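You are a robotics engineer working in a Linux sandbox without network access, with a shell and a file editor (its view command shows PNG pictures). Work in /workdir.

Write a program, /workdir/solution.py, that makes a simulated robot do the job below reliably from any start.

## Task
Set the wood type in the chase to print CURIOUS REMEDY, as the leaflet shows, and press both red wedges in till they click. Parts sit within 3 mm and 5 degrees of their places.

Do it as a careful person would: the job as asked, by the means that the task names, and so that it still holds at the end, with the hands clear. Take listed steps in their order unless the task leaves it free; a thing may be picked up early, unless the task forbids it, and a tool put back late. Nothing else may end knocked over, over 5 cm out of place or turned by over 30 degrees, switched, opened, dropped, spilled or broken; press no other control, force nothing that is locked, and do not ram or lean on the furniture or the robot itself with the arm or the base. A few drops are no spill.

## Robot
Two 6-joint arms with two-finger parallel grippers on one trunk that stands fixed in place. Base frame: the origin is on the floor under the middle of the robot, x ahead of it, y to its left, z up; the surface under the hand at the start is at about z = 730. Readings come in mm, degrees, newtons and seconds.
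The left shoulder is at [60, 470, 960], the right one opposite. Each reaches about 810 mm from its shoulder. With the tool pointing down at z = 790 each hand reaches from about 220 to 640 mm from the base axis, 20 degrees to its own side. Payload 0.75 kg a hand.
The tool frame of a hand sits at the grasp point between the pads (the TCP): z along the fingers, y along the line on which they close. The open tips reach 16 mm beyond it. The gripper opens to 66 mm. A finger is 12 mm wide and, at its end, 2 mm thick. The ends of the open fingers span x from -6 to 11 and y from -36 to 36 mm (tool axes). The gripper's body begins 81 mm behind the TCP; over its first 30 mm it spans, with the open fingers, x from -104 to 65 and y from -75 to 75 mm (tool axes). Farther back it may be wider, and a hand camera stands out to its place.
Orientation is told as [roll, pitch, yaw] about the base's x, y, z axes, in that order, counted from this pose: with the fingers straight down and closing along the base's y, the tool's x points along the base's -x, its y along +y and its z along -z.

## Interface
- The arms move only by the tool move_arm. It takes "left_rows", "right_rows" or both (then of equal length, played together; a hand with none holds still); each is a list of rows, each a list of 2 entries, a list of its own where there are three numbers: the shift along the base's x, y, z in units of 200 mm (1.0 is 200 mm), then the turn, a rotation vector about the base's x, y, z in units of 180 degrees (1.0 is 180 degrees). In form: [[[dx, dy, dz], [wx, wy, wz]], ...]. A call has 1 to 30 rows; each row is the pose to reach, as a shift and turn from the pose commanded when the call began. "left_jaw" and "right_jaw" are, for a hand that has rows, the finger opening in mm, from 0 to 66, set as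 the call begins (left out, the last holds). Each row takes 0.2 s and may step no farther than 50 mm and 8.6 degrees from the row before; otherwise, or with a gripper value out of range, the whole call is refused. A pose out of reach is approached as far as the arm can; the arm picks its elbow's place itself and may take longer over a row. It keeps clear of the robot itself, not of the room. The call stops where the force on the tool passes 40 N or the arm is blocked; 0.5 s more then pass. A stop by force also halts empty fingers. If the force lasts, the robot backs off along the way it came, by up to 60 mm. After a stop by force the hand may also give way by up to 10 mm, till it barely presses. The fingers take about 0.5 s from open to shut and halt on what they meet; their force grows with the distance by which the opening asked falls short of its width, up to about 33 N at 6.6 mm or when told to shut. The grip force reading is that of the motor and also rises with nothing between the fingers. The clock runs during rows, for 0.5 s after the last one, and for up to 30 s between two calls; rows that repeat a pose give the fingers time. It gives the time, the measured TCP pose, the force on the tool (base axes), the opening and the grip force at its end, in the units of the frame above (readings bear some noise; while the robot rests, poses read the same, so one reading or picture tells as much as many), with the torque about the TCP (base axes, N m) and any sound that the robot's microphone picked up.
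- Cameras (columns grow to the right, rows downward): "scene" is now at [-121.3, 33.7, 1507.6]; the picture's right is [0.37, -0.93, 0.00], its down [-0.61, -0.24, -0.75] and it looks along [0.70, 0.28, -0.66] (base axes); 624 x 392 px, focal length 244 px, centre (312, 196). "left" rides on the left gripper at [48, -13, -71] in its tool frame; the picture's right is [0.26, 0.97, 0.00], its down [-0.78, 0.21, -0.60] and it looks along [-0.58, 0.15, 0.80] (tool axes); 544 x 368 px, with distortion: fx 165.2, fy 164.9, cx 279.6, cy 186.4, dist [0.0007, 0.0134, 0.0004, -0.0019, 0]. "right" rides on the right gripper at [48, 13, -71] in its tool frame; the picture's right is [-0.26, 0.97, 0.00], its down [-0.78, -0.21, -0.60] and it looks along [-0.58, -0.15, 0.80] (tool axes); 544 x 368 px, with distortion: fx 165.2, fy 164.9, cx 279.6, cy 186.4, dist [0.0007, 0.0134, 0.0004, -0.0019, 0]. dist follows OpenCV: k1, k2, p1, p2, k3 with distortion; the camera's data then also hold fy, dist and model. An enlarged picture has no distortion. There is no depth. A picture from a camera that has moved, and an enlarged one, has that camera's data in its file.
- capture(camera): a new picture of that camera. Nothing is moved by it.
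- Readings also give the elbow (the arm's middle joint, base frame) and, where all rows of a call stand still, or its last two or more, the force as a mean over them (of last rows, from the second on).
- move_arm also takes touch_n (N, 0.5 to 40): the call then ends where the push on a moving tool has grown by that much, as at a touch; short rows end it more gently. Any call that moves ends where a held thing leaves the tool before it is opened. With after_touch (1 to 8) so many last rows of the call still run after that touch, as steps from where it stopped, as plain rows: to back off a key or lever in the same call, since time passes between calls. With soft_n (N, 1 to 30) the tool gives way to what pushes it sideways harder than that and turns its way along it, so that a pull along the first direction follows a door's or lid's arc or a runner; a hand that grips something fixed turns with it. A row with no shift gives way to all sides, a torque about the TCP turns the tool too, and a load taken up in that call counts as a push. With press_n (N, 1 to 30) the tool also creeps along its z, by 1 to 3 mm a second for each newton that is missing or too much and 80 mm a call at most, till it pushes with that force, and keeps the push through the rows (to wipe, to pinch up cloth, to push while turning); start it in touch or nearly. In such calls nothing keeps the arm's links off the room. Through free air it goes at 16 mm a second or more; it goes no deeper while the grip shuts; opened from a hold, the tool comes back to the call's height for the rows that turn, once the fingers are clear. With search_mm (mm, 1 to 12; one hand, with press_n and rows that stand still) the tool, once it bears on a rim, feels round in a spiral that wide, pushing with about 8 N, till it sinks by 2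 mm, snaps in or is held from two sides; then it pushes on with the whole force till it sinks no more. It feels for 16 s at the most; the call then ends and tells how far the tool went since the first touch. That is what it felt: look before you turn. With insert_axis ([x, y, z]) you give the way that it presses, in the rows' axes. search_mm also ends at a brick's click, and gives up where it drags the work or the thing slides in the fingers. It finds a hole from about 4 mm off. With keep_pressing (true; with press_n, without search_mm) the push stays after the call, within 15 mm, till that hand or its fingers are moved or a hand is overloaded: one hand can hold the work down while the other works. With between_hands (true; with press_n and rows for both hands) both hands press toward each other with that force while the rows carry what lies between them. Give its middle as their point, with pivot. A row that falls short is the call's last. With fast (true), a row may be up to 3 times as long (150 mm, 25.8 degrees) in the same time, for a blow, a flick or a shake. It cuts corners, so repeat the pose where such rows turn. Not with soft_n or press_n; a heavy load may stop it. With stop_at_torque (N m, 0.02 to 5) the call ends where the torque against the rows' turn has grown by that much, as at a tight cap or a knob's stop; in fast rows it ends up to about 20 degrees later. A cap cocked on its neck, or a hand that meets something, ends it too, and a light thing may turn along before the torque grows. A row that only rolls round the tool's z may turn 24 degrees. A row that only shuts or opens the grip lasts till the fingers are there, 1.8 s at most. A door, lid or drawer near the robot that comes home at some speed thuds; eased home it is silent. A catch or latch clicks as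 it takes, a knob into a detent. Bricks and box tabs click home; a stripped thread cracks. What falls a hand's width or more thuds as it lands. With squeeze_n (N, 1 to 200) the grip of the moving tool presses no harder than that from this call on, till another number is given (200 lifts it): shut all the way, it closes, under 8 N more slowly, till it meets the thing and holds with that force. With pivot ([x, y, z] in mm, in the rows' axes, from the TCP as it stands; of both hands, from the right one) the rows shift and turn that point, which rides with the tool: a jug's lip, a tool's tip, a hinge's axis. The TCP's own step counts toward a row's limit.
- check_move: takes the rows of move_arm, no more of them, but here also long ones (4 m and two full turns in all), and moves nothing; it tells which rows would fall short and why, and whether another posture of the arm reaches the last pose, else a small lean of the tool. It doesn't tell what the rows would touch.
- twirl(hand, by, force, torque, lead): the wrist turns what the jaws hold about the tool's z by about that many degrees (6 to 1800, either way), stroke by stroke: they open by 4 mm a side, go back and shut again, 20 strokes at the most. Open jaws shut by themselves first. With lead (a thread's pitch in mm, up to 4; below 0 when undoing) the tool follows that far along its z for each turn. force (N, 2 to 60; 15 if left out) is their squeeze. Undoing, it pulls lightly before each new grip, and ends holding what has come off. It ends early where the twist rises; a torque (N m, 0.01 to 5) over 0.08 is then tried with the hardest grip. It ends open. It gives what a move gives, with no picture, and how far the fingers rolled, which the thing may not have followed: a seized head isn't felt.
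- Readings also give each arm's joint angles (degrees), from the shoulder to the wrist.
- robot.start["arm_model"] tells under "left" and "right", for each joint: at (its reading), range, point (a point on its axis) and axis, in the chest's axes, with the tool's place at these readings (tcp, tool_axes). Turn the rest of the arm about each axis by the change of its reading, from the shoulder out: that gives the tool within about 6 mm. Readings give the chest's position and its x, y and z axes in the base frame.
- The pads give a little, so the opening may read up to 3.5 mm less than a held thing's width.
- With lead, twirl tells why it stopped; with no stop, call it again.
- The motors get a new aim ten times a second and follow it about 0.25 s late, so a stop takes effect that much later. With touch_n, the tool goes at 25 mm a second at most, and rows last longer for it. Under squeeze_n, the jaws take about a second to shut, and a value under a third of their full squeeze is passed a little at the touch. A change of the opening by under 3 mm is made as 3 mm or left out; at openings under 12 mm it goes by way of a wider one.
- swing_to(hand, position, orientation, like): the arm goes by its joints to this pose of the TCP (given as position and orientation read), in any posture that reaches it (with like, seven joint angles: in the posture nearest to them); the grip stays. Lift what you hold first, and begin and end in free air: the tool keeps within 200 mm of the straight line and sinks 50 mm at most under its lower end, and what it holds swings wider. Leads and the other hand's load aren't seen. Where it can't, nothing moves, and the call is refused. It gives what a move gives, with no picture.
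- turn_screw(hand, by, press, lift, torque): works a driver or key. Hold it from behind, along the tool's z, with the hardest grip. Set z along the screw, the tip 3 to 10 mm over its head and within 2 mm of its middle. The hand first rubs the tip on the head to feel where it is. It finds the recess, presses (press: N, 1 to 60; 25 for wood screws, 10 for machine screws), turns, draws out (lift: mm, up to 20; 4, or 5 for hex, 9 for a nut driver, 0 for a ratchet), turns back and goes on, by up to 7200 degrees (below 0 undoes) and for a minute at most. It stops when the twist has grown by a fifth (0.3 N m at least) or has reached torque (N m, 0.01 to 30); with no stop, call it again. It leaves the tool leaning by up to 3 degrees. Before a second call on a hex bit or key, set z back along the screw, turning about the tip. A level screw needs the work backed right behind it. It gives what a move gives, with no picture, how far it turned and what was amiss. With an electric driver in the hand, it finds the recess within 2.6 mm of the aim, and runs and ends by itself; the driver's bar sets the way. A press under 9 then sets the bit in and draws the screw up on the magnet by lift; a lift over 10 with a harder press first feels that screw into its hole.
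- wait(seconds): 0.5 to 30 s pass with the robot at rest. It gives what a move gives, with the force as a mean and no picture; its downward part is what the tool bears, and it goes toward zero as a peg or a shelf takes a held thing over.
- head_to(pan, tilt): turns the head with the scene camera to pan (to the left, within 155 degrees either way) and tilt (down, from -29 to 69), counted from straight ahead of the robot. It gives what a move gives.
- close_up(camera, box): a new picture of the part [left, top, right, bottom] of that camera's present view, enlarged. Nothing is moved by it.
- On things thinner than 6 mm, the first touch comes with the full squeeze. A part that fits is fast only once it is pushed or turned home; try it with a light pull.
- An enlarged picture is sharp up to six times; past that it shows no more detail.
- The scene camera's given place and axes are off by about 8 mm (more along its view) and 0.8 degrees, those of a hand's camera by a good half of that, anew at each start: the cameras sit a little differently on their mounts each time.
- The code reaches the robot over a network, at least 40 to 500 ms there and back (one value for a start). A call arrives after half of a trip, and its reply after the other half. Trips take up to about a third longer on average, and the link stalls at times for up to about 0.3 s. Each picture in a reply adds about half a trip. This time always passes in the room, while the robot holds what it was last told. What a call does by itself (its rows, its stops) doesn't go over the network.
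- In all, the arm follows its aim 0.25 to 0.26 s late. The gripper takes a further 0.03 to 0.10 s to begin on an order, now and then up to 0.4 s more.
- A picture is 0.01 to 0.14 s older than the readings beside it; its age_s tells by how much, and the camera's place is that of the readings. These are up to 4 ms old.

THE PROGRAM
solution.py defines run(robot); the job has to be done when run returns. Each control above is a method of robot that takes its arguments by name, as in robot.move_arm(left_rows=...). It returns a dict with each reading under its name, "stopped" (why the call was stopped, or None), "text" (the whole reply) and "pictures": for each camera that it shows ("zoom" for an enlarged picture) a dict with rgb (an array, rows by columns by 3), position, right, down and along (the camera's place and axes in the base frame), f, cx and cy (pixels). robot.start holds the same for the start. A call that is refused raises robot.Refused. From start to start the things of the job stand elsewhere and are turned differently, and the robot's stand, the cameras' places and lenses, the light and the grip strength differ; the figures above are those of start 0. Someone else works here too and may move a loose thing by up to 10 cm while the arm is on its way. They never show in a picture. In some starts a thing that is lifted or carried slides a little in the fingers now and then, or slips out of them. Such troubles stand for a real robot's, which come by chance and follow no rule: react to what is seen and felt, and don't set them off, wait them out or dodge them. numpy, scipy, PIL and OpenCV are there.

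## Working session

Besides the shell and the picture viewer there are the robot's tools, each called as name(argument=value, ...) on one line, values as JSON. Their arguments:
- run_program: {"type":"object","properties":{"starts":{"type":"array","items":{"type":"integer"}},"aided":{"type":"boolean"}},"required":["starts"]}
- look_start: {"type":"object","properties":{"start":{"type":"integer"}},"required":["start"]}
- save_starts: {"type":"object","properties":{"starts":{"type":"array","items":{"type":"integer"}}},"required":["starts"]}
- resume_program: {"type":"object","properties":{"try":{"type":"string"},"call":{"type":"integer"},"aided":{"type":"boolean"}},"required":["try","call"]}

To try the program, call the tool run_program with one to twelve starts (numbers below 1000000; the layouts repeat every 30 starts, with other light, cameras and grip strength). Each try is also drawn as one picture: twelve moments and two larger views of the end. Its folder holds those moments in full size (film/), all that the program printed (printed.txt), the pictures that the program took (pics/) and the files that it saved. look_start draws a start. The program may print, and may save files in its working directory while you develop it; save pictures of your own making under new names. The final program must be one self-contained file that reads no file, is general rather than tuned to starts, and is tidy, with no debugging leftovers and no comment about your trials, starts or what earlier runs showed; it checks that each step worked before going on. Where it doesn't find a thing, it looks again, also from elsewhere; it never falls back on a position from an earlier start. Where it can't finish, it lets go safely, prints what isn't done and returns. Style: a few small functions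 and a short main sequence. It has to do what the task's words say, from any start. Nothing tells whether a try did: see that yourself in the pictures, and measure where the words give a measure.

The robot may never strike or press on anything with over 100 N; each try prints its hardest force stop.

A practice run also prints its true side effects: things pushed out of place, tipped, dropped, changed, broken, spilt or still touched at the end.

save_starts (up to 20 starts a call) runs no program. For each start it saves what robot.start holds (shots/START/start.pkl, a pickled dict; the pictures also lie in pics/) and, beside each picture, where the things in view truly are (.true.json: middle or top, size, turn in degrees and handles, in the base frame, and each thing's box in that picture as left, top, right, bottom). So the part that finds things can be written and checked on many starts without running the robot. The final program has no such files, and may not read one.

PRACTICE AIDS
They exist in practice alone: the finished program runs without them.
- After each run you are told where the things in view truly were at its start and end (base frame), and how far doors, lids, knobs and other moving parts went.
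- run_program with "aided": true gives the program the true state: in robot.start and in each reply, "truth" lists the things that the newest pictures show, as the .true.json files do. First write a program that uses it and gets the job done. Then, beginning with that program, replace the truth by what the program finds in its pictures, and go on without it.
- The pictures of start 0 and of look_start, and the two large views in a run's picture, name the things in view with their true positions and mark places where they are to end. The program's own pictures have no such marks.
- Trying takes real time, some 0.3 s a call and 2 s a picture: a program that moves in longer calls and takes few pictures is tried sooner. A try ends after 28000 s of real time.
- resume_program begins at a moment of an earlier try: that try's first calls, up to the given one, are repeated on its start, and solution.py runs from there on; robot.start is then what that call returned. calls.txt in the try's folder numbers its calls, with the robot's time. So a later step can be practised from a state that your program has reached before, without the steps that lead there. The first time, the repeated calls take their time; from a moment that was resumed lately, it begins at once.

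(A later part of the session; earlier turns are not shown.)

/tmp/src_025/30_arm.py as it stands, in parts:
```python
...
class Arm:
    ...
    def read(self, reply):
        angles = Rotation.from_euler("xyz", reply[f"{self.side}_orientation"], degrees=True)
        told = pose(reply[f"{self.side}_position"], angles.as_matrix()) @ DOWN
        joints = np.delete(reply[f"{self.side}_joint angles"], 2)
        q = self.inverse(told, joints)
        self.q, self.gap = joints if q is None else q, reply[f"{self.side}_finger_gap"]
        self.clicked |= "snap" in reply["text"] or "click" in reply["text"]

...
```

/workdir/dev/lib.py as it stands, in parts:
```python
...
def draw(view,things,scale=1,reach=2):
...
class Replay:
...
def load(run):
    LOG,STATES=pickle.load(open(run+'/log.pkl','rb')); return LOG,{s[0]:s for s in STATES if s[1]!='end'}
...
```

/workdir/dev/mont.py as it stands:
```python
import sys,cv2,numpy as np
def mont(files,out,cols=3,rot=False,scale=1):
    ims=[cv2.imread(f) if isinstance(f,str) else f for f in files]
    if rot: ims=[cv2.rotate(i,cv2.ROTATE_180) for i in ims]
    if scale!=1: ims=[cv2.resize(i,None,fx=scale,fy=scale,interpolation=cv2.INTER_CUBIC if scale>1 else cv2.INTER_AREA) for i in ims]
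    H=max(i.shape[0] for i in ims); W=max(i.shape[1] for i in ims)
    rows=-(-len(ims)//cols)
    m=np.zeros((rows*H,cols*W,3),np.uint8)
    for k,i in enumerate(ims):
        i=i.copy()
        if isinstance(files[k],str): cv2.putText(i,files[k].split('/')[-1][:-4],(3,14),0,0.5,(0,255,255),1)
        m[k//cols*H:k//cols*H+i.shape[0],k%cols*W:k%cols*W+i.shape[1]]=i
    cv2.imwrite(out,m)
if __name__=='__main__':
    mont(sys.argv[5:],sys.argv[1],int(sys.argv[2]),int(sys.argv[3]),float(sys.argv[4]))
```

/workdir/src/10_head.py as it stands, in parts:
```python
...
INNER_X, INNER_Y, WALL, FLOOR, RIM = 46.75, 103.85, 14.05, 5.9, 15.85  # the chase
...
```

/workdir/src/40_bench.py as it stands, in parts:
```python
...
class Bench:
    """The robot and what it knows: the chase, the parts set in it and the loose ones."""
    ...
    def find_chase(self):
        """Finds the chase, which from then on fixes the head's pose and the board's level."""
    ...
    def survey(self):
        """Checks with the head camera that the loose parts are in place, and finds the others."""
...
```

run_program(starts=[44,45,46,47,49,52], aided=true)

```text
start 44: the program ran to its end; ended at 310 s after 117 calls; force stops 0; side effects: none; picture: runs/026_start44/film.png
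truly, at the start (base frame, mm): spacing bar middle [625.0, 195.0, 747.0], turned -89.0 degrees; star type block middle [606.0, 365.0, 753.0], turned 85.0 degrees; letter c block middle [528.0, 15.0, 753.0], turned -88.0 degrees; letter u block middle [450.0, 15.0, 753.0], turned -92.0 degrees; letter r block middle [528.0, -51.0, 753.0], turned -83.0 degrees; letter i block middle [606.0, 431.0, 753.0], turned -94.0 degrees; letter o block middle [528.0, 497.0, 753.0], turned -97.0 degrees; letter u block middle [450.0, 365.0, 753.0], turned -92.0 degrees; letter s block middle [450.0, -51.0, 753.0], turned 97.0 degrees; letter r block middle [528.0, 431.0, 753.0], turned -84.0 degrees; letter e block middle [450.0, 431.0, 753.0], turned 85.0 degrees; letter m block middle [606.0, 15.0, 753.0], turned -91.0 degrees; letter e block middle [528.0, -117.0, 753.0], turned -83.0 degrees; letter d block middle [450.0, 497.0, 753.0], turned 96.0 degrees; letter y block middle [450.0, -117.0, 753.0], turned -88.0 degrees; cog type block middle [528.0, 365.0, 753.0], turned -88.0 degrees
truly, at the end (base frame, mm): spacing bar middle [495.0, 191.0, 753.0], turned -90.0 degrees; star type block middle [472.0, 160.0, 765.0], turned 90.0 degrees; letter c block middle [471.0, 271.0, 767.0], turned 158.0 degrees; letter u block middle [450.0, 15.0, 753.0], turned -92.0 degrees; letter r block middle [528.0, -51.0, 753.0], turned -83.0 degrees; letter i block middle [465.0, 100.0, 764.0], turned -61.0 degrees; letter o block middle [528.0, 497.0, 753.0], turned -97.0 degrees; letter u block middle [520.0, 106.0, 766.0], turned -68.0 degrees; letter s block middle [450.0, -51.0, 753.0], turned 97.0 degrees; letter r block middle [466.0, 215.0, 763.0], turned -92.0 degrees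; letter e block middle [450.0, 431.0, 753.0], turned 85.0 degrees; letter m block middle [606.0, 15.0, 753.0], turned -91.0 degrees; letter e block middle [528.0, -117.0, 753.0], turned -83.0 degrees; letter d block middle [523.0, 277.0, 764.0], turned -83.0 degrees; letter y block middle [450.0, -117.0, 753.0], turned -88.0 degrees; cog type block middle [524.0, 168.0, 764.0], turned -87.0 degrees

start 45: the program ran to its end; ended at 692 s after 295 calls; force stops 1, the hardest at 40 N; side effects: none; picture: runs/026_start45/film.png
truly, at the start (base frame, mm): spacing bar middle [625.0, 195.0, 747.0], turned -89.0 degrees; star type block middle [606.0, 365.0, 753.0], turned 85.0 degrees; letter c block middle [528.0, 15.0, 753.0], turned -88.0 degrees; letter u block middle [450.0, 15.0, 753.0], turned -92.0 degrees; letter r block middle [528.0, -51.0, 753.0], turned -83.0 degrees; letter i block middle [606.0, 431.0, 753.0], turned -94.0 degrees; letter o block middle [528.0, 497.0, 753.0], turned -97.0 degrees; letter u block middle [450.0, 365.0, 753.0], turned -92.0 degrees; letter s block middle [450.0, -51.0, 753.0], turned 97.0 degrees; letter r block middle [528.0, 431.0, 753.0], turned -84.0 degrees; letter e block middle [450.0, 431.0, 753.0], turned 85.0 degrees; letter m block middle [606.0, 15.0, 753.0], turned -91.0 degrees; letter e block middle [528.0, -117.0, 753.0], turned -83.0 degrees; letter d block middle [450.0, 497.0, 753.0], turned 96.0 degrees; letter y block middle [450.0, -117.0, 753.0], turned -88.0 degrees; cog type block middle [528.0, 365.0, 753.0], turned -88.0 degrees
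truly, at the end (base frame, mm): spacing bar middle [494.0, 190.0, 753.0], turned -90.0 degrees; star type block middle [459.0, 187.0, 757.0], turned -9.0 degrees; letter c block middle [524.0, 263.0, 764.0], turned -103.0 degrees; letter u block middle [450.0, 15.0, 753.0], turned -92.0 degrees; letter r block middle [528.0, -51.0, 753.0], turned -83.0 degrees; letter i block middle [606.0, 431.0, 753.0], turned -94.0 degrees; letter o block middle [528.0, 497.0, 753.0], turned -97.0 degrees; letter u block middle [518.0, 158.0, 765.0], turned -86.0 degrees; letter s block middle [450.0, -51.0, 753.0], turned 97.0 degrees; letter r block middle [461.0, 111.0, 771.0], turned -134.0 degrees; letter e block middle [460.0, 295.0, 769.0], turned -67.0 degrees; letter m block middle [606.0, 15.0, 753.0], turned -91.0 degrees; letter e block middle [528.0, -117.0, 753.0], turned -83.0 degrees; letter d block middle [466.0, 141.0, 765.0], turned 174.0 degrees; letter y block middle [450.0, -117.0, 753.0], turned -88.0 degrees; cog type block middle [522.0, 111.0, 765.0], turned -81.0 degrees

start 46: the program ran to its end; ended at 415 s after 134 calls; force stops 0; side effects: none; picture: runs/026_start46/film.png
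truly, at the start (base frame, mm): spacing bar middle [625.0, 195.0, 747.0], turned -89.0 degrees; star type block middle [606.0, 365.0, 753.0], turned 85.0 degrees; letter c block middle [528.0, 15.0, 753.0], turned -88.0 degrees; letter u block middle [450.0, 15.0, 753.0], turned -92.0 degrees; letter r block middle [528.0, -51.0, 753.0], turned -83.0 degrees; letter i block middle [606.0, 431.0, 753.0], turned -94.0 degrees; letter o block middle [528.0, 497.0, 753.0], turned -97.0 degrees; letter u block middle [450.0, 365.0, 753.0], turned -92.0 degrees; letter s block middle [450.0, -51.0, 753.0], turned 97.0 degrees; letter r block middle [528.0, 431.0, 753.0], turned -84.0 degrees; letter e block middle [450.0, 431.0, 753.0], turned 85.0 degrees; letter m block middle [606.0, 15.0, 753.0], turned -91.0 degrees; letter e block middle [528.0, -117.0, 753.0], turned -83.0 degrees; letter d block middle [450.0, 497.0, 753.0], turned 96.0 degrees; letter y block middle [450.0, -117.0, 753.0], turned -88.0 degrees; cog type block middle [528.0, 365.0, 753.0], turned -88.0 degrees
truly, at the end (base frame, mm): spacing bar middle [496.0, 191.0, 753.0], turned -90.0 degrees; star type block middle [518.0, 250.0, 764.0], turned 0.0 degrees; letter c block middle [502.0, 226.0, 777.0], turned -101.0 degrees; letter u block middle [450.0, 15.0, 753.0], turned -92.0 degrees; letter r block middle [528.0, -51.0, 753.0], turned -83.0 degrees; letter i block middle [471.0, 181.0, 754.0], turned -34.0 degrees; letter o block middle [528.0, 497.0, 753.0], turned -97.0 degrees; letter u block middle [465.0, 151.0, 768.0], turned -120.0 degrees; letter s block middle [450.0, -51.0, 753.0], turned 97.0 degrees; letter r block middle [522.0, 145.0, 766.0], turned 167.0 degrees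; letter e block middle [468.0, 113.0, 764.0], turned -96.0 degrees; letter m block middle [606.0, 15.0, 753.0], turned -91.0 degrees; letter e block middle [528.0, -117.0, 753.0], turned -83.0 degrees; letter d block middle [470.0, 239.0, 760.0], turned 7.0 degrees; letter y block middle [450.0, -117.0, 753.0], turned -88.0 degrees; cog type block middle [528.0, 365.0, 753.0], turned -88.0 degrees

start 47: the program ran to its end; ended at 475 s after 137 calls; force stops 0; side effects: none; picture: runs/026_start47/film.png
truly, at the start (base frame, mm): spacing bar middle [625.0, 195.0, 747.0], turned -89.0 degrees; star type block middle [606.0, 365.0, 753.0], turned 85.0 degrees; letter c block middle [528.0, 15.0, 753.0], turned -88.0 degrees; letter u block middle [450.0, 15.0, 753.0], turned -92.0 degrees; letter r block middle [528.0, -51.0, 753.0], turned -83.0 degrees; letter i block middle [606.0, 431.0, 753.0], turned -94.0 degrees; letter o block middle [528.0, 497.0, 753.0], turned -97.0 degrees; letter u block middle [450.0, 365.0, 753.0], turned -92.0 degrees; letter s block middle [450.0, -51.0, 753.0], turned 97.0 degrees; letter r block middle [528.0, 431.0, 753.0], turned -84.0 degrees; letter e block middle [450.0, 431.0, 753.0], turned 85.0 degrees; letter m block middle [606.0, 15.0, 753.0], turned -91.0 degrees; letter e block middle [528.0, -117.0, 753.0], turned -83.0 degrees; letter d block middle [450.0, 497.0, 753.0], turned 96.0 degrees; letter y block middle [450.0, -117.0, 753.0], turned -88.0 degrees; cog type block middle [528.0, 365.0, 753.0], turned -88.0 degrees
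truly, at the end (base frame, mm): spacing bar middle [495.0, 191.0, 753.0], turned -90.0 degrees; star type block middle [468.0, 125.0, 762.0], turned -180.0 degrees; letter c block middle [521.0, 220.0, 765.0], turned -97.0 degrees; letter u block middle [470.0, 219.0, 765.0], turned -90.0 degrees; letter r block middle [528.0, -51.0, 753.0], turned -83.0 degrees; letter i block middle [442.0, 285.0, 764.0], turned 20.0 degrees; letter o block middle [469.0, 163.0, 765.0], turned -103.0 degrees; letter u block middle [524.0, 275.0, 759.0], turned -90.0 degrees; letter s block middle [450.0, -51.0, 753.0], turned 97.0 degrees; letter r block middle [528.0, 431.0, 753.0], turned -84.0 degrees; letter e block middle [458.0, 427.0, 753.0], turned 90.0 degrees; letter m block middle [606.0, 15.0, 753.0], turned -91.0 degrees; letter e block middle [528.0, -117.0, 753.0], turned -83.0 degrees; letter d block middle [524.0, 190.0, 766.0], turned -1.0 degrees; letter y block middle [450.0, -117.0, 753.0], turned -88.0 degrees; cog type block middle [528.0, 365.0, 753.0], turned -88.0 degrees

start 49: the program ran to its end; ended at 599 s after 322 calls; force stops 0; side effects: none; picture: runs/026_start49/film.png
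truly, at the start (base frame, mm): spacing bar middle [625.0, 195.0, 747.0], turned -89.0 degrees; star type block middle [606.0, 365.0, 753.0], turned 85.0 degrees; letter c block middle [528.0, 15.0, 753.0], turned -88.0 degrees; letter u block middle [450.0, 15.0, 753.0], turned -92.0 degrees; letter r block middle [528.0, -51.0, 753.0], turned -83.0 degrees; letter i block middle [606.0, 431.0, 753.0], turned -94.0 degrees; letter o block middle [528.0, 497.0, 753.0], turned -97.0 degrees; letter u block middle [450.0, 365.0, 753.0], turned -92.0 degrees; letter s block middle [450.0, -51.0, 753.0], turned 97.0 degrees; letter r block middle [528.0, 431.0, 753.0], turned -84.0 degrees; letter e block middle [450.0, 431.0, 753.0], turned 85.0 degrees; letter m block middle [606.0, 15.0, 753.0], turned -91.0 degrees; letter e block middle [528.0, -117.0, 753.0], turned -83.0 degrees; letter d block middle [450.0, 497.0, 753.0], turned 96.0 degrees; letter y block middle [450.0, -117.0, 753.0], turned -88.0 degrees; cog type block middle [528.0, 365.0, 753.0], turned -88.0 degrees
truly, at the end (base frame, mm): spacing bar middle [308.0, 566.0, 736.0], turned 23.0 degrees; star type block middle [606.0, 365.0, 753.0], turned 85.0 degrees; letter c block middle [528.0, 15.0, 753.0], turned -88.0 degrees; letter u block middle [450.0, 15.0, 753.0], turned -92.0 degrees; letter r block middle [528.0, -51.0, 753.0], turned -83.0 degrees; letter i block middle [606.0, 431.0, 753.0], turned -94.0 degrees; letter o block middle [528.0, 497.0, 753.0], turned -97.0 degrees; letter u block middle [450.0, 365.0, 753.0], turned -92.0 degrees; letter s block middle [450.0, -51.0, 753.0], turned 97.0 degrees; letter r block middle [528.0, 431.0, 753.0], turned -84.0 degrees;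 letter e block middle [450.0, 431.0, 753.0], turned 85.0 degrees; letter m block middle [606.0, 15.0, 753.0], turned -91.0 degrees; letter e block middle [528.0, -117.0, 753.0], turned -83.0 degrees; letter d block middle [450.0, 497.0, 753.0], turned 96.0 degrees; letter y block middle [450.0, -117.0, 753.0], turned -88.0 degrees; cog type block middle [528.0, 365.0, 753.0], turned -88.0 degrees
CRASH rt(bench, 'bar', bench.chase.T @ S[0][1], 1)
                       ~~~~~~~~^^^^^^^^^^^^^^^^^^^^^^^^^^^^^^^^^^^^^^^^^^
  File "solution.py", line 1289, in set_part
    raise Mishap(troubles[-1] if afresh else f"the {name} does not stay in its place")
<run_path>.Mishap: no bar was found within reach

start 52: the program ran to its end; ended at 524 s after 146 calls; force stops 0; side effects: none; picture: runs/026_start52/film.png
truly, at the start (base frame, mm): spacing bar middle [625.0, 195.0, 747.0], turned -89.0 degrees; star type block middle [606.0, 365.0, 753.0], turned 85.0 degrees; letter c block middle [528.0, 15.0, 753.0], turned -88.0 degrees; letter u block middle [450.0, 15.0, 753.0], turned -92.0 degrees; letter r block middle [528.0, -51.0, 753.0], turned -83.0 degrees; letter i block middle [606.0, 431.0, 753.0], turned -94.0 degrees; letter o block middle [528.0, 497.0, 753.0], turned -97.0 degrees; letter u block middle [450.0, 365.0, 753.0], turned -92.0 degrees; letter s block middle [450.0, -51.0, 753.0], turned 97.0 degrees; letter r block middle [528.0, 431.0, 753.0], turned -84.0 degrees; letter e block middle [450.0, 431.0, 753.0], turned 85.0 degrees; letter m block middle [606.0, 15.0, 753.0], turned -91.0 degrees; letter e block middle [528.0, -117.0, 753.0], turned -83.0 degrees; letter d block middle [450.0, 497.0, 753.0], turned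 96.0 degrees; letter y block middle [450.0, -117.0, 753.0], turned -88.0 degrees; cog type block middle [528.0, 365.0, 753.0], turned -88.0 degrees
truly, at the end (base frame, mm): spacing bar middle [495.0, 191.0, 753.0], turned -90.0 degrees; star type block middle [466.0, 218.0, 764.0], turned 95.0 degrees; letter c block middle [519.0, 271.0, 766.0], turned -104.0 degrees; letter u block middle [523.0, 157.0, 765.0], turned -98.0 degrees; letter r block middle [528.0, -51.0, 753.0], turned -83.0 degrees; letter i block middle [571.0, 394.0, 753.0], turned -110.0 degrees; letter o block middle [523.0, 108.0, 765.0], turned -81.0 degrees; letter u block middle [450.0, 365.0, 753.0], turned -92.0 degrees; letter s block middle [450.0, -51.0, 753.0], turned 97.0 degrees; letter r block middle [465.0, 104.0, 764.0], turned -89.0 degrees; letter e block middle [450.0, 431.0, 753.0], turned 85.0 degrees; letter m block middle [606.0, 15.0, 753.0], turned -91.0 degrees; letter e block middle [528.0, -117.0, 753.0], turned -83.0 degrees; letter d block middle [468.0, 159.0, 765.0], turned -100.0 degrees; letter y block middle [450.0, -117.0, 753.0], turned -88.0 degrees; cog type block middle [466.0, 278.0, 764.0], turned -89.0 degrees
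```

```bash
cd /workdir; grep -v 'gone?' runs/026_start49/notes.txt | cut -c1-140 | head -50; echo;  grep -v 'gone?' runs/026_start45/notes.txt | cut -c1-140 | head -70; for r in runs/025_*; do echo "$r: $(awk '/LEG bar/{f=1} /LEG star/{f=0} f' $r/notes.txt | grep -E 'grip|home|left \[' | cut -c5-70 | tr '\n' '|')"; done
```

```text
  31 LEG bar left 4.09 [623.9 167.4 739.5] -> [493.7 185.1 745.4] [ 0.  -0.5 -0.9]
  34 find bar 148 0.94
  35 down [ 1.8 -0.4  0.9  0.1 -0.7 -0.1]
  36 lifted 18.90 [ 0.  -0.4  0.9  0.1 -0.  -0. ]
  38 grip [-0.1 -0.7 -0.1 -0.5 -0.   0.3] 0.79
  39 near [  4.4  -2.8  19.8   1.  -19.8  -0.5]
  40 home [-0.6  4.4  5.5  0.1  0.  -1. ]
  43 grip [ 0.1  0.1 -1.1 -4.2  0.   0.3] 0.70
  44 near [  5.6  -0.3  20.4   1.3 -20.   -0.1]
  45 home [ 1.3  5.6  6.1  0.3 -0.3 -0.2]
  48 grip [ 0.  -0.5 -0.8 -3.5 -0.1 -0.1] 0.68
  49 near [  5.3  -4.   19.2   1.4 -19.4  -0.2]
  50 home [ 1.1  3.6  6.3  0.2 -0.6 -0.4]
  53 grip [-0.  -0.7 -0.1 -4.3 -0.3  0.2] 0.66
  55 near [  5.3   1.4  20.7   0.8 -19.7  -0.1]
  56 home [ 2.4  6.7  5.9  0.3 -0.6 -0.1]
  57 MISHAP the bar does not go down into the chase
  59 put [ 0.1 -0.2  1.5 -0.1 -0.1 -0.4]
  79 missing ['C']
  79 LEG bar left 0.51 [600.1 199.8 739.5] -> [493.7 185.1 745.4] [ 0.  -0.1 -1. ]
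  81 find bar 279 0.91
  82 down [-2.4  0.4 -2.4  0.1  1.  -0.4]
  84 lifted 18.90 [ 0.  -0.3 -0.6 -0.2  0.   0. ]
  86 grip [-0.   0.   2.1 -0.6 -0.1  0.3] 0.94
  87 near [  4.4  -2.2  20.1   1.  -19.3  -0.7]
  88 home [-0.7  7.8  5.2  0.6  0.3  0.2]
  91 grip [ 0.   0.1 -1.  -4.9  0.  -0.3] 0.94
  92 near [  4.9  -0.2  20.4   1.  -18.8  -0. ]
  93 home [0.2 6.2 4.9 0.5 0.4 0. ]
  96 grip [-0.   0.1 -0.9 -5.   0.  -0.4] 0.89
  97 near [  4.3  -3.8  19.5   1.2 -19.   -0.1]
  98 home [-0.6  4.8  5.   0.9  0.7 -0.2]
 101 grip [ 0.   0.1 -0.5 -4.7  0.   0.8] 0.83
 102 near [  5.5   2.2  20.8   1.5 -19.1  -0.1]
 103 home [1.3 7.4 5.3 0.8 0.1 0.2]
 104 MISHAP the bar does not go down into the chase
 106 put [-0.9  1.4 -1.7  0.4  0.1 -0.5]
 126 missing ['C']
 126 LEG bar left 3.58 [579.1 201.4 739.5] -> [600.  225.  739.5] [-0.1 -0.1 -1. ]
 128 find bar 188 0.91
 129 down [ 0.1  2.1 -1.   0.4  0.3  0.4]
 130 lifted 18.90 [ 0.   2.1 -1.   0.4 -8.7 -0. ]
 133 put [ 3.8 -2.3 13.4 -0.7 -1.4  0.4]
 134 MISHAP something lies where the bar was to be put
 136 put [ 3.2 -2.2 13.  -0.6 -1.3  0.4]
 157 missing ['bar', 'C']
 178 MISHAP no bar was found within reach
 196 missing ['bar']
 214 MISHAP no bar was found within reach
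 232 missing ['bar']

  20 LEG bar left 2.27 [620.1 176.6 740.5] -> [490.1 184.4 746.4] [ 0.  -0.4 -0.9]
  23 find bar 225 0.97
  24 down [-0.9 -0.  -1.4  0.6 -0.  -0.1]
  25 lifted 18.90 [ 0.  -0.  -1.4  0.6 -0.  -0. ]
  27 grip [-0.1 -0.   0.5 -0.  -0.  -0.8] 0.88
  28 near [  4.5  -1.7  19.6   0.8 -19.3   0.1]
  29 home [-2.   4.6  2.8  0.2 -0.  -0.6]
  30 MISHAP the left arm was stopped: stopped in row 1 (left hand): the force on the tool passed its limit at 40 N (the readings are from af
  40 missing []
  40 LEG bar left 0.17 [483.2 199.9 757.4] -> [490.1 184.4 746.4] [-0.  0. -1.]
  43 find bar 192 0.83
  43 LEG bar left 0.09 [487.5 199.2 755.1] -> [490.1 184.4 746.4] [-0.1  0.  -1. ]
  45 find bar 192 0.69
  46 down [-0.1 -0.   0.2  0.1 -0.3  0. ]
  47 lifted 19.10 [ 0.   0.   0.2 -0.1  0.   0. ]
  49 grip [ 0.   0.   3.8  2.5 -0.1 -0.2] 0.95
  50 near [  4.1   2.   19.9  -1.  -19.1   0.2]
  51 home [-4.9  1.9  0.3  0.1  1.4  2.9]
  54 grip [-0.1  0.  -1.6  3.8 -0.  -1.6] 0.97
  55 near [  5.1   0.2  19.8  -0.9 -18.8   0. ]
  56 home [-5.2  2.4  1.1 -0.   1.7  3.8]
  59 grip [ 0.   0.  -0.9  3.5 -0.  -0.3] 0.95
  60 near [  4.    4.3  19.9  -1.  -19.3   0.6]
  61 home [-4.3  2.3  1.3 -0.1  1.9  3.5]
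  64 grip [ 0.   0.  -0.7  3.5 -0.  -0.2] 0.95
  65 near [  4.8  -2.   19.7  -1.1 -19.    0.2]
  66 home [-1.9 -2.8 -0.6 -0.8  0.3  1.5]
  68 left [ 0.2  1.5  3.6 -1.4  0.4  0.1] 0.71 True
  68 LEG bar left 0.01 [490.2 185.9 750.1] -> [490.1 184.4 746.4] [-0. -0. -1.]
  70 find bar 193 0.67
  71 down [ 0.2 -0.1  0.6  0.4 -0.3  0. ]
  72 lifted 18.90 [ 0.   0.1  0.6 -0.4  0.   0. ]
  74 grip [-0.   0.   3.4  2.8 -0.1  0.1] 0.94
  75 near [  4.1   2.7  18.7  -1.1 -19.1   0.2]
  76 home [-1.5  0.9 -1.9 -0.5  0.7  0.6]
  78 left [-0.1  1.1  2.2 -2.5  0.6  0.3] 0.69 True
  78 LEG bar left 0.02 [489.9 185.5 748.6] -> [490.1 184.4 746.4] [-0. -0. -1.]
  80 find bar 201 0.68
  81 down [-0.3 -0.9  0.5  0.3 -0.4 -0.6]
  82 lifted 18.90 [ 0.   0.9  0.4 -0.3  0.  -0. ]
  84 grip [-0.   0.   2.9  2.1 -0.1 -0.3] 0.94
  85 near [  4.    1.9  19.9  -0.6 -18.7   0.4]
  86 home [-1.   1.3 -1.3 -0.5  1.   0.6]
  88 left [-0.1  1.   2.3 -2.6  0.5  0.3] 0.70 True
  88 LEG bar left 0.01 [490.  185.4 748.7] -> [490.1 184.4 746.4] [-0. -0. -1.]
  90 find bar 200 0.64
  91 down [ 0.1 -0.7  0.8  0.2 -0.1 -0.1]
  92 lifted 18.90 [ 0.   0.8  0.8 -0.2  0.  -0. ]
  94 grip [-0.   0.   2.9  2.6 -0.1 -0. ] 0.95
  95 near [  4.7   2.1  20.4  -1.  -19.2   0.1]
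  96 home [-1.3  0.9 -1.6 -0.4  0.7  0.5]
  98 left [-0.1  1.1  2.2 -2.5  0.4  0.3] 0.69 True
  98 LEG bar left 0.01 [490.  185.5 748.6] -> [490.1 184.4 746.4] [-0. -0. -1.]
 100 find bar 202 0.65
 101 down [ 0.4 -0.3  0.3  0.  -0.4 -0.4]
 102 lifted 18.90 [ 0.   0.3  0.3 -0.   0.  -0. ]
 104 grip [-0.   0.   3.   2.5 -0.1 -0.3] 0.95
 105 near [  4.2   2.8  19.9  -0.7 -19.    0.2]
 106 home [-1.4  1.3 -0.9 -0.2  0.7  0.8]
 108 left [-0.1  1.2  2.2 -2.5  0.5  0.3] 0.70 True
 108 LEG bar left 0.01 [490.  185.6 748.6] -> [490.1 184.4 746.4] [-0. -0. -1.]
 110 find bar 201 0.63
 111 down [-0.4  0.3  0.4  0.2 -0.1 -0.4]
 112 lifted 18.90 [ 0.  -0.3  0.4 -0.2  0.  -0. ]
 114 grip [-0.   0.   2.8  2.2 -0.1 -0.3] 0.95
 115 near [  4.3   1.6  20.3  -1.  -19.2   0.1]
 116 home [-1.2  0.9 -1.2 -0.7  0.9  0.6]
 118 left [-0.1  1.1  2.2 -2.5  0.5  0.3] 0.69 True
 118 LEG bar left 0.02 [490.  185.5 748.6] -> [490.1 184.4 746.4] [-0. -0. -1.]
 120 find bar 198 0.65
runs/025_start44:  grip [ 0.2  0.7 -0.7  1.1  0.2 -0.6] 0.48| home [-1.1  2.1  1.   0.2  0.4 -0.2]| left [ 0.6 -0.1  0.7  0.6 -3.4  0.1] 0.91 True|
runs/025_start45:  grip [-0.   0.2  0.3  0.6 -0.   0.3] 0.89| home [-1.2  1.4  0.   0.2  0.1 -1. ]| left [-0.4 -0.   0.3  0.1 -0.  -0. ] 0.99 True|
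runs/025_start46:  grip [ 0.   0.   0.8 -0.1 -0.  -0.6] 0.92| home [-1.1  1.6 -0.7  0.1 -0.1 -0.9]| left [-0.3 -0.   0.2 -0.2 -0.   0.1] 0.97 True|
runs/025_start47:  grip [-0.3 -4.   1.1  0.5  4.8  0.1] 0.80| home [-1.6  1.7 -0.9  0.7 -0.5 -1. ]| left [ 0.5 -0.   0.4  0.3 -1.1  0.1] 1.00 True|
runs/025_start48:  grip [-0.2 -0.5 -0.2  0.1  1.3 -0.1] 0.87| home [-1.8  1.1 -0.6  0.5  0.3 -0.7]| left [-0.1  0.5  0.7  0.1 -0.9  0.1] 0.96 True|
runs/025_start49:  grip [-0.   0.4 -0.2 -0.1  0.   0.2] 0.77| home [-1.   1.8 -0.3  0.8 -0.4 -0.8]| left [-0.4 -0.   0.2 -0.2 -0.   0.1] 0.97 True|
runs/025_start50:  grip [-0.1 -0.8 -0.6  0.1  0.   0.1] 0.42| home [-1.4  1.8 -0.9  0.4 -0.2 -0.7]| left [-0.2 -0.   1.   0.4 -1.8  0.1] 0.72 True|
runs/025_start51:  grip [ 0.2  0.1 -0.4  0.7  0.1  0.2] 0.55| home [-0.8  1.1  0.3  0.1  0.6 -0.5]| left [ 0.4  0.3  0.7  0.4 -3.2 -0. ] 0.95 True|
runs/025_start52:  grip [-0.2 -0.3 -0.1  0.2  1.6 -0.8] 0.86| home [-1.2  2.1 -0.4  0.4 -0.2 -0.5]| left [ 0.5 -0.   0.6  0.5 -1.6  0.1] 0.99 True|
runs/025_start53:  grip [-0.1 -0.  -0.2 -0.4  1.  -0.5] 0.94| home [-4.3 -0.2  1.9  0.3  1.  -1.9]| grip [-0.1  0.  -0.5  2.8  0.9  2.2] 0.88| home [-0.6  1.  -0.2 -0.   0.1 -0.6]| left [-0.4  0.1  0.7  0.8 -0.9  0. ] 0.89 True|
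runs/025_start54:  grip [-0.2 -0.5 -0.   0.2  1.5  1.1] 0.86| home [-1.8  1.  -0.7  0.1  0.1 -1. ]| left [ 0.6 -0.1  0.3  0.1 -2.2 -0. ] 0.98 True|
runs/025_start55:  grip [ 0.3 -0.  -0.8 -0.7  0.1  0.2] 0.54| home [-1.9  2.  -0.2  0.2 -0.  -1.4]| left [ 0.2 -0.   0.5  0.3 -2.8  0.3] 0.99 True|
```

```bash
cd /workdir && cat > dev/bar_truth.py <<'E'
exec(open('/workdir/dev/lib.py').read())
for run in sys.argv[2:]:
    LOG,S=load(run); notes={}
    for l in open(run+'/notes.txt'):
        if l[:4].strip().isdigit() and 'gone?' not in l: notes.setdefault(int(l[:4]),[]).append(l[5:75].strip())
    print(run); first=min(k for k,v in notes.items() if any('LEG bar' in x for x in v))
    last=min([k for k,v in notes.items() if any('LEG' in x and 'LEG bar' not in x or 'dropped' in x for x in v)]+[first+int(sys.argv[1])])
    for i in range(first-3,min(last+1,len(LOG))):
        t=[t for t in LOG[i][2].get('truth',[]) if 'bar' in t['name']]
        c=[t for t in LOG[i][2].get('truth',[]) if 'chase' in t['name']]
        s=''
        if t: t=t[0]; s='%s yaw %d tilt %d %s'%(np.array(t['centre'])-(495,190,753),t['yaw']+90,t['tilt'],t['foot_top_z'])
        e=''
        if i in S:
            ch=S[i][2][0][1]; b=[x for x in S[i][2] if x[0]=='bar']
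            if b: e=str((inv(ch)@b[0][1])[:3,3]-(0,0,FLOOR))
        print(i,LOG[i][0][:5],s,c[0]['centre'] if c else '','| est',e,notes.get(i,''))
E
python3 dev/bar_truth.py 28 runs/026_start49 runs/026_start45
```

```text
runs/026_start49
28 close [130.   5.  -6.] yaw 1 tilt 0 [741.0, 753.0]  | est  
29 move_ [130.   5.  -6.] yaw 1 tilt 0 [741.0, 753.0]  | est  
30 close [130.   5.  -6.] yaw 1 tilt 0 [741.0, 753.0]  | est [130.27 -17.95  -5.9 ] 
31 move_ [130.   5.  -6.] yaw 1 tilt 0 [741.0, 753.0]  | est  ['LEG bar left 4.09 [623.9 167.4 739.5] -> [493.7 185.1 745.4] [ 0.  -0.']
32 move_ [130.   5.  -6.] yaw 1 tilt 0 [741.0, 753.0]  | est  
33 move_ [130.   5.  -6.] yaw 1 tilt 0 [741.0, 753.0]  | est  
34 close [130.   5.  -6.] yaw 1 tilt 0 [741.0, 753.0]  | est [129.99 -17.95  -5.9 ] ['find bar 148 0.94']
35 move_ [130.   5.  -6.] yaw 1 tilt 0 [741.0, 753.0]  | est  ['down [ 1.8 -0.4  0.9  0.1 -0.7 -0.1]']
36 move_ [128.   7.  37.] yaw 1 tilt 1 [783.0, 796.0]  | est  ['lifted 18.90 [ 0.  -0.4  0.9  0.1 -0.  -0. ]']
37 move_ [ 3. 18. 42.] yaw -1 tilt 11 [786.0, 804.0]  | est  
38 close [ 3. 18. 42.] yaw -1 tilt 11 [786.0, 804.0]  | est [ 3.96 -2.79 40.2 ] ['grip [-0.1 -0.7 -0.1 -0.5 -0.   0.3] 0.79']
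39 move_ [ 3. 19. 20.] yaw 0 tilt 11 [765.0, 782.0]  | est  ['near [  4.4  -2.8  19.8   1.  -19.8  -0.5]']
40 move_ [-1. 26.  5.] yaw -1 tilt 3 [747.0, 770.0]  | est  ['home [-0.6  4.4  5.5  0.1  0.  -1. ]']
41 move_ [ 0. 27. 30.] yaw 0 tilt 3 [771.0, 795.0]  | est  
42 move_ [ 4. 21. 40.] yaw 0 tilt 12 [779.0, 808.0]  | est  
43 close [ 4. 21. 40.] yaw 0 tilt 12 [779.0, 808.0]  | est [ 5.14 -1.23 40.45] ['grip [ 0.1  0.1 -1.1 -4.2  0.   0.3] 0.70']
44 move_ [ 5. 22. 20.] yaw 0 tilt 12 [763.0, 783.0]  | est  ['near [  5.6  -0.3  20.4   1.3 -20.   -0.1]']
45 move_ [ 1. 28.  5.] yaw 0 tilt 3 [747.0, 770.0]  | est  ['home [ 1.3  5.6  6.1  0.3 -0.3 -0.2]']
46 move_ [ 3. 28. 30.] yaw 0 tilt 3 [771.0, 795.0]  | est  
47 move_ [ 5. 18. 39.] yaw 0 tilt 12 [777.0, 806.0]  | est  
48 close [ 5. 18. 39.] yaw 0 tilt 12 [778.0, 806.0]  | est [ 4.99 -5.06 39.78] ['grip [ 0.  -0.5 -0.8 -3.5 -0.1 -0.1] 0.68']
49 move_ [ 4. 18. 19.] yaw 0 tilt 11 [761.0, 783.0]  | est  ['near [  5.3  -4.   19.2   1.4 -19.4  -0.2]']
50 move_ [ 1. 26.  5.] yaw 0 tilt 3 [747.0, 770.0]  | est  ['home [ 1.1  3.6  6.3  0.2 -0.6 -0.4]']
51 move_ [ 2. 27. 31.] yaw 0 tilt 3 [772.0, 796.0]  | est  
52 move_ [ 4. 23. 39.] yaw 0 tilt 12 [778.0, 807.0]  | est  
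53 close [ 4. 23. 39.] yaw 0 tilt 12 [778.0, 807.0]  | est [ 5.06  0.6  40.14] ['grip [-0.  -0.7 -0.1 -4.3 -0.3  0.2] 0.66']
54 move_ [ 6. 25. 21.] yaw 0 tilt 12 [763.0, 784.0]  | est  
55 move_ [ 4. 24. 20.] yaw 0 tilt 12 [764.0, 783.0]  | est  ['near [  5.3   1.4  20.7   0.8 -19.7  -0.1]']
56 move_ [ 2. 30.  6.] yaw 0 tilt 3 [747.0, 771.0]  | est  ['home [ 2.4  6.7  5.9  0.3 -0.6 -0.1]']
57 move_ [ 4. 30. 30.] yaw 0 tilt 3 [771.0, 796.0]  | est  ['MISHAP the bar does not go down into the chase']
58 move_ [105.  40.  38.] yaw 0 tilt 3 [779.0, 803.0]  | est  
59 move_ [107.  39.  -4.] yaw 0 tilt 1 [741.0, 757.0]  | est  ['put [ 0.1 -0.2  1.5 -0.1 -0.1 -0.4]']
runs/026_start45
17 close [130.   5.  -6.] yaw 1 tilt 0 [741.0, 753.0]  | est  
18 move_ [130.   5.  -6.] yaw 1 tilt 0 [741.0, 753.0]  | est  
19 close [130.   5.  -6.] yaw 1 tilt 0 [741.0, 753.0]  | est [130.12  -6.73  -5.9 ] 
20 move_ [130.   5.  -6.] yaw 1 tilt 0 [741.0, 753.0]  | est  ['LEG bar left 2.27 [620.1 176.6 740.5] -> [490.1 184.4 746.4] [ 0.  -0.']
21 move_ [130.   5.  -6.] yaw 1 tilt 0 [741.0, 753.0]  | est  
22 move_ [130.   5.  -6.] yaw 1 tilt 0 [741.0, 753.0]  | est  
23 close [130.   5.  -6.] yaw 1 tilt 0 [741.0, 753.0]  | est [130.01  -6.73  -5.9 ] ['find bar 225 0.97']
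24 move_ [130.   5.  -6.] yaw 1 tilt 0 [741.0, 753.0]  | est  ['down [-0.9 -0.  -1.4  0.6 -0.  -0.1]']
25 move_ [127.   6.  36.] yaw 1 tilt 1 [782.0, 796.0]  | est  ['lifted 18.90 [ 0.  -0.  -1.4  0.6 -0.  -0. ]']
26 move_ [ 4. 10. 40.] yaw 1 tilt 11 [784.0, 802.0]  | est  
27 close [ 4. 10. 40.] yaw 1 tilt 11 [783.0, 802.0]  | est [ 5.18 -1.67 40.66] ['grip [-0.1 -0.   0.5 -0.  -0.  -0.8] 0.88']
28 move_ [ 3.  9. 19.] yaw 0 tilt 11 [763.0, 782.0]  | est  ['near [  4.5  -1.7  19.6   0.8 -19.3   0.1]']
29 move_ [-2. 17.  5.] yaw -1 tilt 3 [747.0, 770.0]  | est  ['home [-2.   4.6  2.8  0.2 -0.  -0.6]']
30 move_ [-2. 16.  5.] yaw -1 tilt 3 [747.0, 770.0]  | est  ['MISHAP the left arm was stopped: stopped in row 1 (left hand): the for']
31 move_ [-2. 16.  5.] yaw -1 tilt 3 [747.0, 770.0]  | est  
32 swing [-2. 16.  5.] yaw -1 tilt 3 [747.0, 770.0]  | est  
33 move_ [-2. 16.  5.] yaw -1 tilt 3 [747.0, 770.0]  | est  
34 move_ [-2. 16.  5.] yaw -1 tilt 3 [747.0, 770.0]  | est  
35 close [-2. 16.  5.] yaw -1 tilt 3 [747.0, 770.0]  | est  
36 close [-2. 16.  5.] yaw -1 tilt 3 [747.0, 770.0]  | est  
37 close [-2. 16.  5.] yaw -1 tilt 3 [747.0, 770.0]  | est  
38 close [-2. 16.  5.] yaw -1 tilt 3 [747.0, 770.0]  | est  
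39 close [-2. 16.  5.] yaw -1 tilt 3 [747.0, 770.0]  | est  
40 close [-2. 16.  5.] yaw -1 tilt 3 [747.0, 770.0]  | est  ['missing []', 'LEG bar left 0.17 [483.2 199.9 757.4] -> [490.1 184.4 746.4] [-0.  0.']
41 move_ [-2. 16.  5.] yaw -1 tilt 3 [747.0, 770.0]  | est  
42 move_ [-2. 16.  5.] yaw -1 tilt 3 [747.0, 770.0]  | est  
43 close [-2. 16.  5.] yaw -1 tilt 3 [747.0, 770.0]  | est [-2.7  14.78  8.7 ] ['find bar 192 0.83', 'LEG bar left 0.09 [487.5 199.2 755.1] -> [490.1 184.4 746.4] [-0.1  0.']
44 move_ [-2. 16.  5.] yaw -1 tilt 3 [747.0, 770.0]  | est  
45 close [-2. 16.  5.] yaw -1 tilt 3 [747.0, 770.0]  | est [-2.33 14.75  8.7 ] ['find bar 192 0.69']
46 move_ [-2. 16.  5.] yaw -1 tilt 3 [747.0, 770.0]  | est  ['down [-0.1 -0.   0.2  0.1 -0.3  0. ]']
47 move_ [-2. 17. 50.] yaw -1 tilt 3 [792.0, 815.0]  | est  ['lifted 19.10 [ 0.   0.   0.2 -0.1  0.   0. ]']
48 move_ [ 4.  4. 37.] yaw 1 tilt 15 [780.0, 800.0]  | est  
```

```bash
cd /workdir && grep -m1 'LEG bar' runs/025_start49/notes.txt runs/025_start45/notes.txt; cat > /tmp/a.py <<'E'
exec(open('/workdir/dev/lib.py').read())
ims=[]
_c=candidates
def candidates(view,names,spins,place,span,others):
    out=list(_c(view,names,spins,place,span,others))
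    if 'bar' in names:
        for s,t in out: print('bar',place,span,s,t.agrees,t.shown,(inv(others[0].T)@t.T)[:3,3]); ims.append(cv2.resize(draw(view,[t],2),None,fx=.5,fy=.5))
    return out
for run in ('runs/026_start49','runs/026_start45','runs/025_start49'):
    rb=Replay(run); b=Bench(rb); rb.i=[k for k,e in enumerate(rb.LOG) if e[0]=='head_to'][0]-1; b.find_chase()
    for a in b.arms: a.parked=True
    print(run)
    try: b.survey()
    except EOFError as e: print(e)
mont(ims,'/tmp/o.png',2)
E
python3 /tmp/a.py
```

```text
runs/025_start49/notes.txt:  36 LEG bar left 2.41 [622.1 226.5 739.8] -> [492.3 218.3 745.7] [ 0.  -0.4 -0.9]
runs/025_start45/notes.txt:  25 LEG bar left 1.63 [618.8 224.3 740.9] -> [488.8 217.6 746.8] [ 0.  -0.3 -0.9]
runs/026_start49
bar [618.54 189.47 739.51] 50 1.0577764170510429 0.6071428571428571 140 [130.27 -17.95  -0.  ]
runs/026_start45
bar [614.56 187.64 740.53] 50 1.1921482157351366 0.7313432835820896 134 [130.12  -6.73   0.  ]
runs/025_start49
bar [618.4  189.44 739.45] 50 1.2921044460309097 0.7712418300653595 153 [129.87   4.67  -0.  ]
```

View /tmp/o.png

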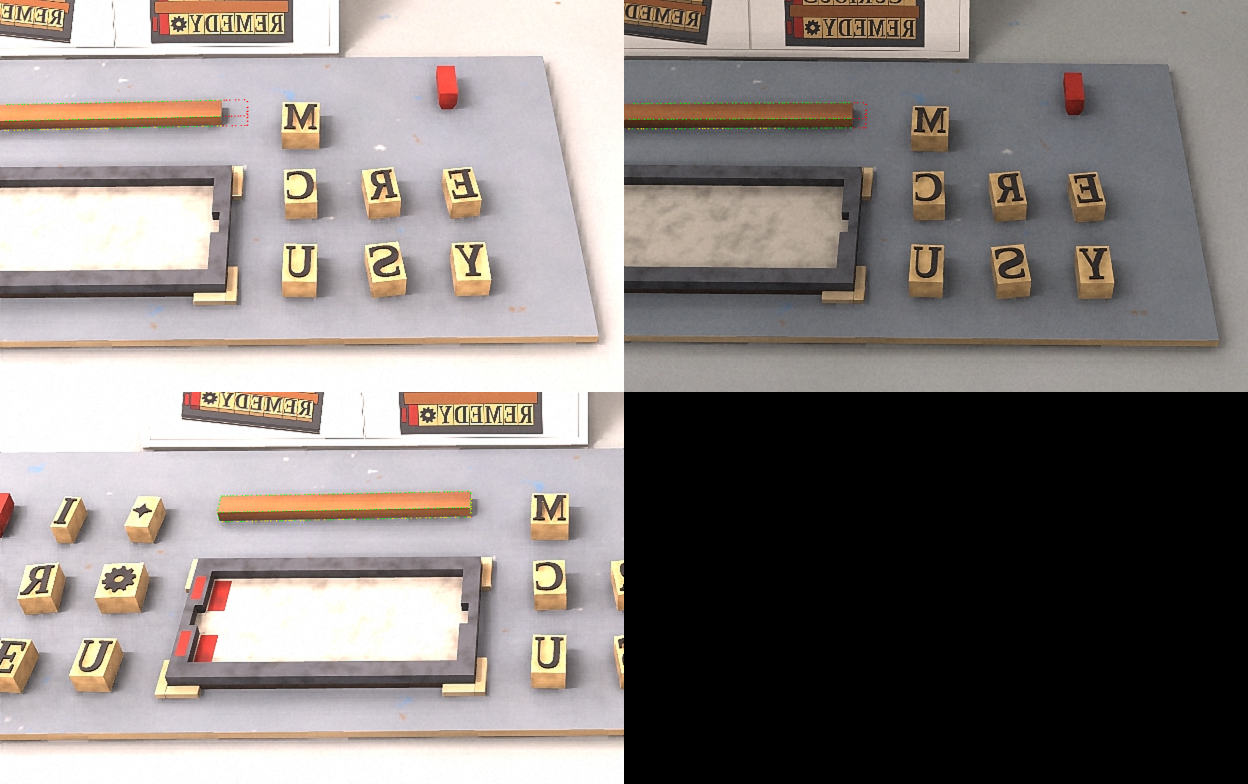

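```bash
cd /workdir && python3 dev/bar_truth.py 230 runs/026_start45 | awk 'NR>34' | grep -E "\['" | cut -c1-170 | awk 'NR<=32 || NR>=95'
```

```text
50 move_ [ 3.  4. 20.] yaw 0 tilt 14 [763.0, 782.0]  | est  ['near [  4.1   2.   19.9  -1.  -19.1   0.2]']
51 move_ [-6.  5.  5.] yaw 3 tilt 3 [747.0, 769.0]  | est  ['home [-4.9  1.9  0.3  0.1  1.4  2.9]']
54 close [ 2.  4. 43.] yaw 1 tilt 12 [785.0, 807.0]  | est [ 4.67  0.51 39.7 ] ['grip [-0.1  0.  -1.6  3.8 -0.  -1.6] 0.97']
55 move_ [ 4.  3. 21.] yaw 0 tilt 11 [766.0, 782.0]  | est  ['near [  5.1   0.2  19.8  -0.9 -18.8   0. ]']
56 move_ [-6.  5.  5.] yaw 4 tilt 3 [747.0, 769.0]  | est  ['home [-5.2  2.4  1.1 -0.   1.7  3.8]']
59 close [ 2.  7. 43.] yaw 1 tilt 11 [785.0, 807.0]  | est [ 5.01  3.88 39.59] ['grip [ 0.   0.  -0.9  3.5 -0.  -0.3] 0.95']
60 move_ [ 3.  7. 20.] yaw 0 tilt 11 [766.0, 781.0]  | est  ['near [  4.    4.3  19.9  -1.  -19.3   0.6]']
61 move_ [-5.  5.  5.] yaw 3 tilt 3 [747.0, 770.0]  | est  ['home [-4.3  2.3  1.3 -0.1  1.9  3.5]']
64 close [ 3.  1. 43.] yaw 1 tilt 11 [784.0, 807.0]  | est [ 5.23 -1.51 39.77] ['grip [ 0.   0.  -0.7  3.5 -0.  -0.2] 0.95']
65 move_ [ 4.  1. 20.] yaw 0 tilt 11 [766.0, 781.0]  | est  ['near [  4.8  -2.   19.7  -1.1 -19.    0.2]']
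66 move_ [-1.  0.  1.] yaw 0 tilt 1 [747.0, 761.0]  | est  ['home [-1.9 -2.8 -0.6 -0.8  0.3  1.5]']
68 close [-1.  0.  0.] yaw 0 tilt 0 [747.0, 759.0]  | est [-0.21  0.18  0.  ] ['left [ 0.2  1.5  3.6 -1.4  0.4  0.1] 0.71 True', 'LEG bar left 0.01 [490.2 185.9 750.1] ->
70 close [-1.  0.  0.] yaw 0 tilt 0 [747.0, 759.0]  | est [0.1  1.25 2.53] ['find bar 193 0.67']
71 move_ [-1.  0.  0.] yaw 0 tilt 0 [747.0, 759.0]  | est  ['down [ 0.2 -0.1  0.6  0.4 -0.3  0. ]']
72 move_ [-1.  1. 43.] yaw 0 tilt 0 [790.0, 803.0]  | est  ['lifted 18.90 [ 0.   0.1  0.6 -0.4  0.   0. ]']
74 close [ 4.  1. 38.] yaw 0 tilt 11 [780.0, 801.0]  | est [ 5.17  2.18 40.4 ] ['grip [-0.   0.   3.4  2.8 -0.1  0.1] 0.94']
75 move_ [ 3.  2. 19.] yaw 0 tilt 11 [764.0, 780.0]  | est  ['near [  4.1   2.7  18.7  -1.1 -19.1   0.2]']
76 move_ [-1.  0.  0.] yaw 0 tilt 0 [747.0, 759.0]  | est  ['home [-1.5  0.9 -1.9 -0.5  0.7  0.6]']
78 close [-1.  0.  0.] yaw 0 tilt 0 [747.0, 759.0]  | est [-0.35  0.21  0.  ] ['left [-0.1  1.1  2.2 -2.5  0.6  0.3] 0.69 True', 'LEG bar left 0.02 [489.9 185.5 748.6] ->
80 close [-1.  0.  0.] yaw 0 tilt 0 [747.0, 759.0]  | est [-0.13  1.28  2.44] ['find bar 201 0.68']
81 move_ [-1.  0.  0.] yaw 0 tilt 0 [747.0, 759.0]  | est  ['down [-0.3 -0.9  0.5  0.3 -0.4 -0.6]']
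82 move_ [-1.  1. 43.] yaw 0 tilt 0 [790.0, 802.0]  | est  ['lifted 18.90 [ 0.   0.9  0.4 -0.3  0.  -0. ]']
84 close [ 4.  1. 38.] yaw 0 tilt 11 [781.0, 800.0]  | est [ 5.09  2.19 39.99] ['grip [-0.   0.   2.9  2.1 -0.1 -0.3] 0.94']
85 move_ [ 3.  1. 20.] yaw 0 tilt 11 [765.0, 781.0]  | est  ['near [  4.    1.9  19.9  -0.6 -18.7   0.4]']
86 move_ [-1.  0.  0.] yaw 0 tilt 0 [747.0, 759.0]  | est  ['home [-1.   1.3 -1.3 -0.5  1.   0.6]']
88 close [-1.  0.  0.] yaw 0 tilt 0 [747.0, 759.0]  | est [-0.32  0.19  0.  ] ['left [-0.1  1.   2.3 -2.6  0.5  0.3] 0.70 True', 'LEG bar left 0.01 [490.  185.4 748.7] ->
90 close [-1.  0.  0.] yaw 0 tilt 0 [747.0, 759.0]  | est [-0.06  1.21  2.42] ['find bar 200 0.64']
91 move_ [-1.  0.  0.] yaw 0 tilt 0 [747.0, 759.0]  | est  ['down [ 0.1 -0.7  0.8  0.2 -0.1 -0.1]']
92 move_ [-1.  1. 43.] yaw 0 tilt 1 [790.0, 803.0]  | est  ['lifted 18.90 [ 0.   0.8  0.8 -0.2  0.  -0. ]']
94 close [ 4.  0. 38.] yaw 0 tilt 11 [781.0, 801.0]  | est [ 5.47  1.85 40.25] ['grip [-0.   0.   2.9  2.6 -0.1 -0. ] 0.95']
95 move_ [ 3.  1. 21.] yaw 0 tilt 11 [765.0, 782.0]  | est  ['near [  4.7   2.1  20.4  -1.  -19.2   0.1]']
96 move_ [-1.  0.  0.] yaw 0 tilt 0 [747.0, 759.0]  | est  ['home [-1.3  0.9 -1.6 -0.4  0.7  0.5]']
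186 move_ [-1.  0.  0.] yaw 0 tilt 0 [747.0, 759.0]  | est  ['home [-1.6  0.8 -1.7 -0.1  0.8  0.5]']
188 close [-1.  0.  0.] yaw 0 tilt 0 [747.0, 759.0]  | est [-0.33  0.24  0.  ] ['left [-0.1  1.1  2.2 -2.5  0.6  0.3] 0.69 True', 'LEG bar left 0.02 [490.  185.5 748.7] -
190 close [-1.  0.  0.] yaw 0 tilt 0 [747.0, 759.0]  | est [-0.05  1.13  2.45] ['find bar 201 0.63']
191 move_ [-1.  0.  0.] yaw 0 tilt 0 [747.0, 759.0]  | est  ['down [ 0.4 -0.7 -0.1  0.1 -0.2 -0.5]']
192 move_ [-1.  1. 43.] yaw 0 tilt 0 [789.0, 803.0]  | est  ['lifted 18.90 [ 0.   0.7 -0.1 -0.1  0.  -0. ]']
194 close [ 4.  0. 38.] yaw 0 tilt 11 [781.0, 800.0]  | est [ 5.12  1.54 39.95] ['grip [-0.   0.   3.3  2.6 -0.1  0.1] 0.95']
195 move_ [ 3.  0. 20.] yaw 0 tilt 11 [765.0, 781.0]  | est  ['near [  4.1   1.6  19.7  -0.8 -19.4   0.5]']
196 move_ [-1.  0.  0.] yaw 0 tilt 0 [747.0, 759.0]  | est  ['home [-1.3  1.1 -0.9 -0.2  0.7  0.5]']
198 close [-1.  0.  0.] yaw 0 tilt 0 [747.0, 759.0]  | est [-0.34  0.19  0.  ] ['left [-0.1  1.1  2.2 -2.5  0.6  0.4] 0.71 True', 'LEG bar left 0.02 [490.  185.5 748.6] -
200 close [-1.  0.  0.] yaw 0 tilt 0 [747.0, 759.0]  | est [-0.1   1.09  2.47] ['find bar 202 0.64']
201 move_ [-1.  0.  0.] yaw 0 tilt 0 [747.0, 759.0]  | est  ['down [ 1.  -0.2  1.   0.1 -0.1  0.2]']
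202 move_ [-1.  0. 43.] yaw 0 tilt 0 [790.0, 803.0]  | est  ['lifted 18.90 [ 0.   0.2  1.  -0.1  0.   0. ]']
204 close [ 3.  1. 38.] yaw 0 tilt 11 [781.0, 801.0]  | est [ 4.8   2.63 40.32] ['grip [-0.   0.   2.9  2.4 -0.1  0.4] 0.95']
205 move_ [ 4.  1. 21.] yaw 0 tilt 11 [766.0, 782.0]  | est  ['near [  4.6   2.   20.6  -0.9 -18.8   0.4]']
206 move_ [-1.  0.  0.] yaw 0 tilt 0 [747.0, 759.0]  | est  ['home [-1.7  0.4 -1.8 -0.2  0.7  0.4]']
208 close [-1.  0.  0.] yaw 0 tilt 0 [747.0, 759.0]  | est [-0.31  0.21  0.  ] ['left [-0.3  0.4  0.4 -0.4  0.1  0. ] 0.52 True']
211 close [-1.  0.  0.] yaw 0 tilt 0 [747.0, 759.0]  | est [-0.  0.  0.] ['find E 147 0.99']
212 move_ [-1.  0.  0.] yaw 0 tilt 0 [747.0, 759.0]  | est  ['down [ 0.4  0.1 -0.2  0.4  0.1 -0.4]']
213 move_ [-1.  0.  0.] yaw 0 tilt 0 [747.0, 759.0]  | est  ['lifted 35.00 [ 0.  -0.1 -0.2 -0.4 -0.  -0. ]']
217 move_ [-1.  0.  0.] yaw 0 tilt 0 [747.0, 759.0]  | est  ['dropped E [458.4 267.3 784.8]']
```

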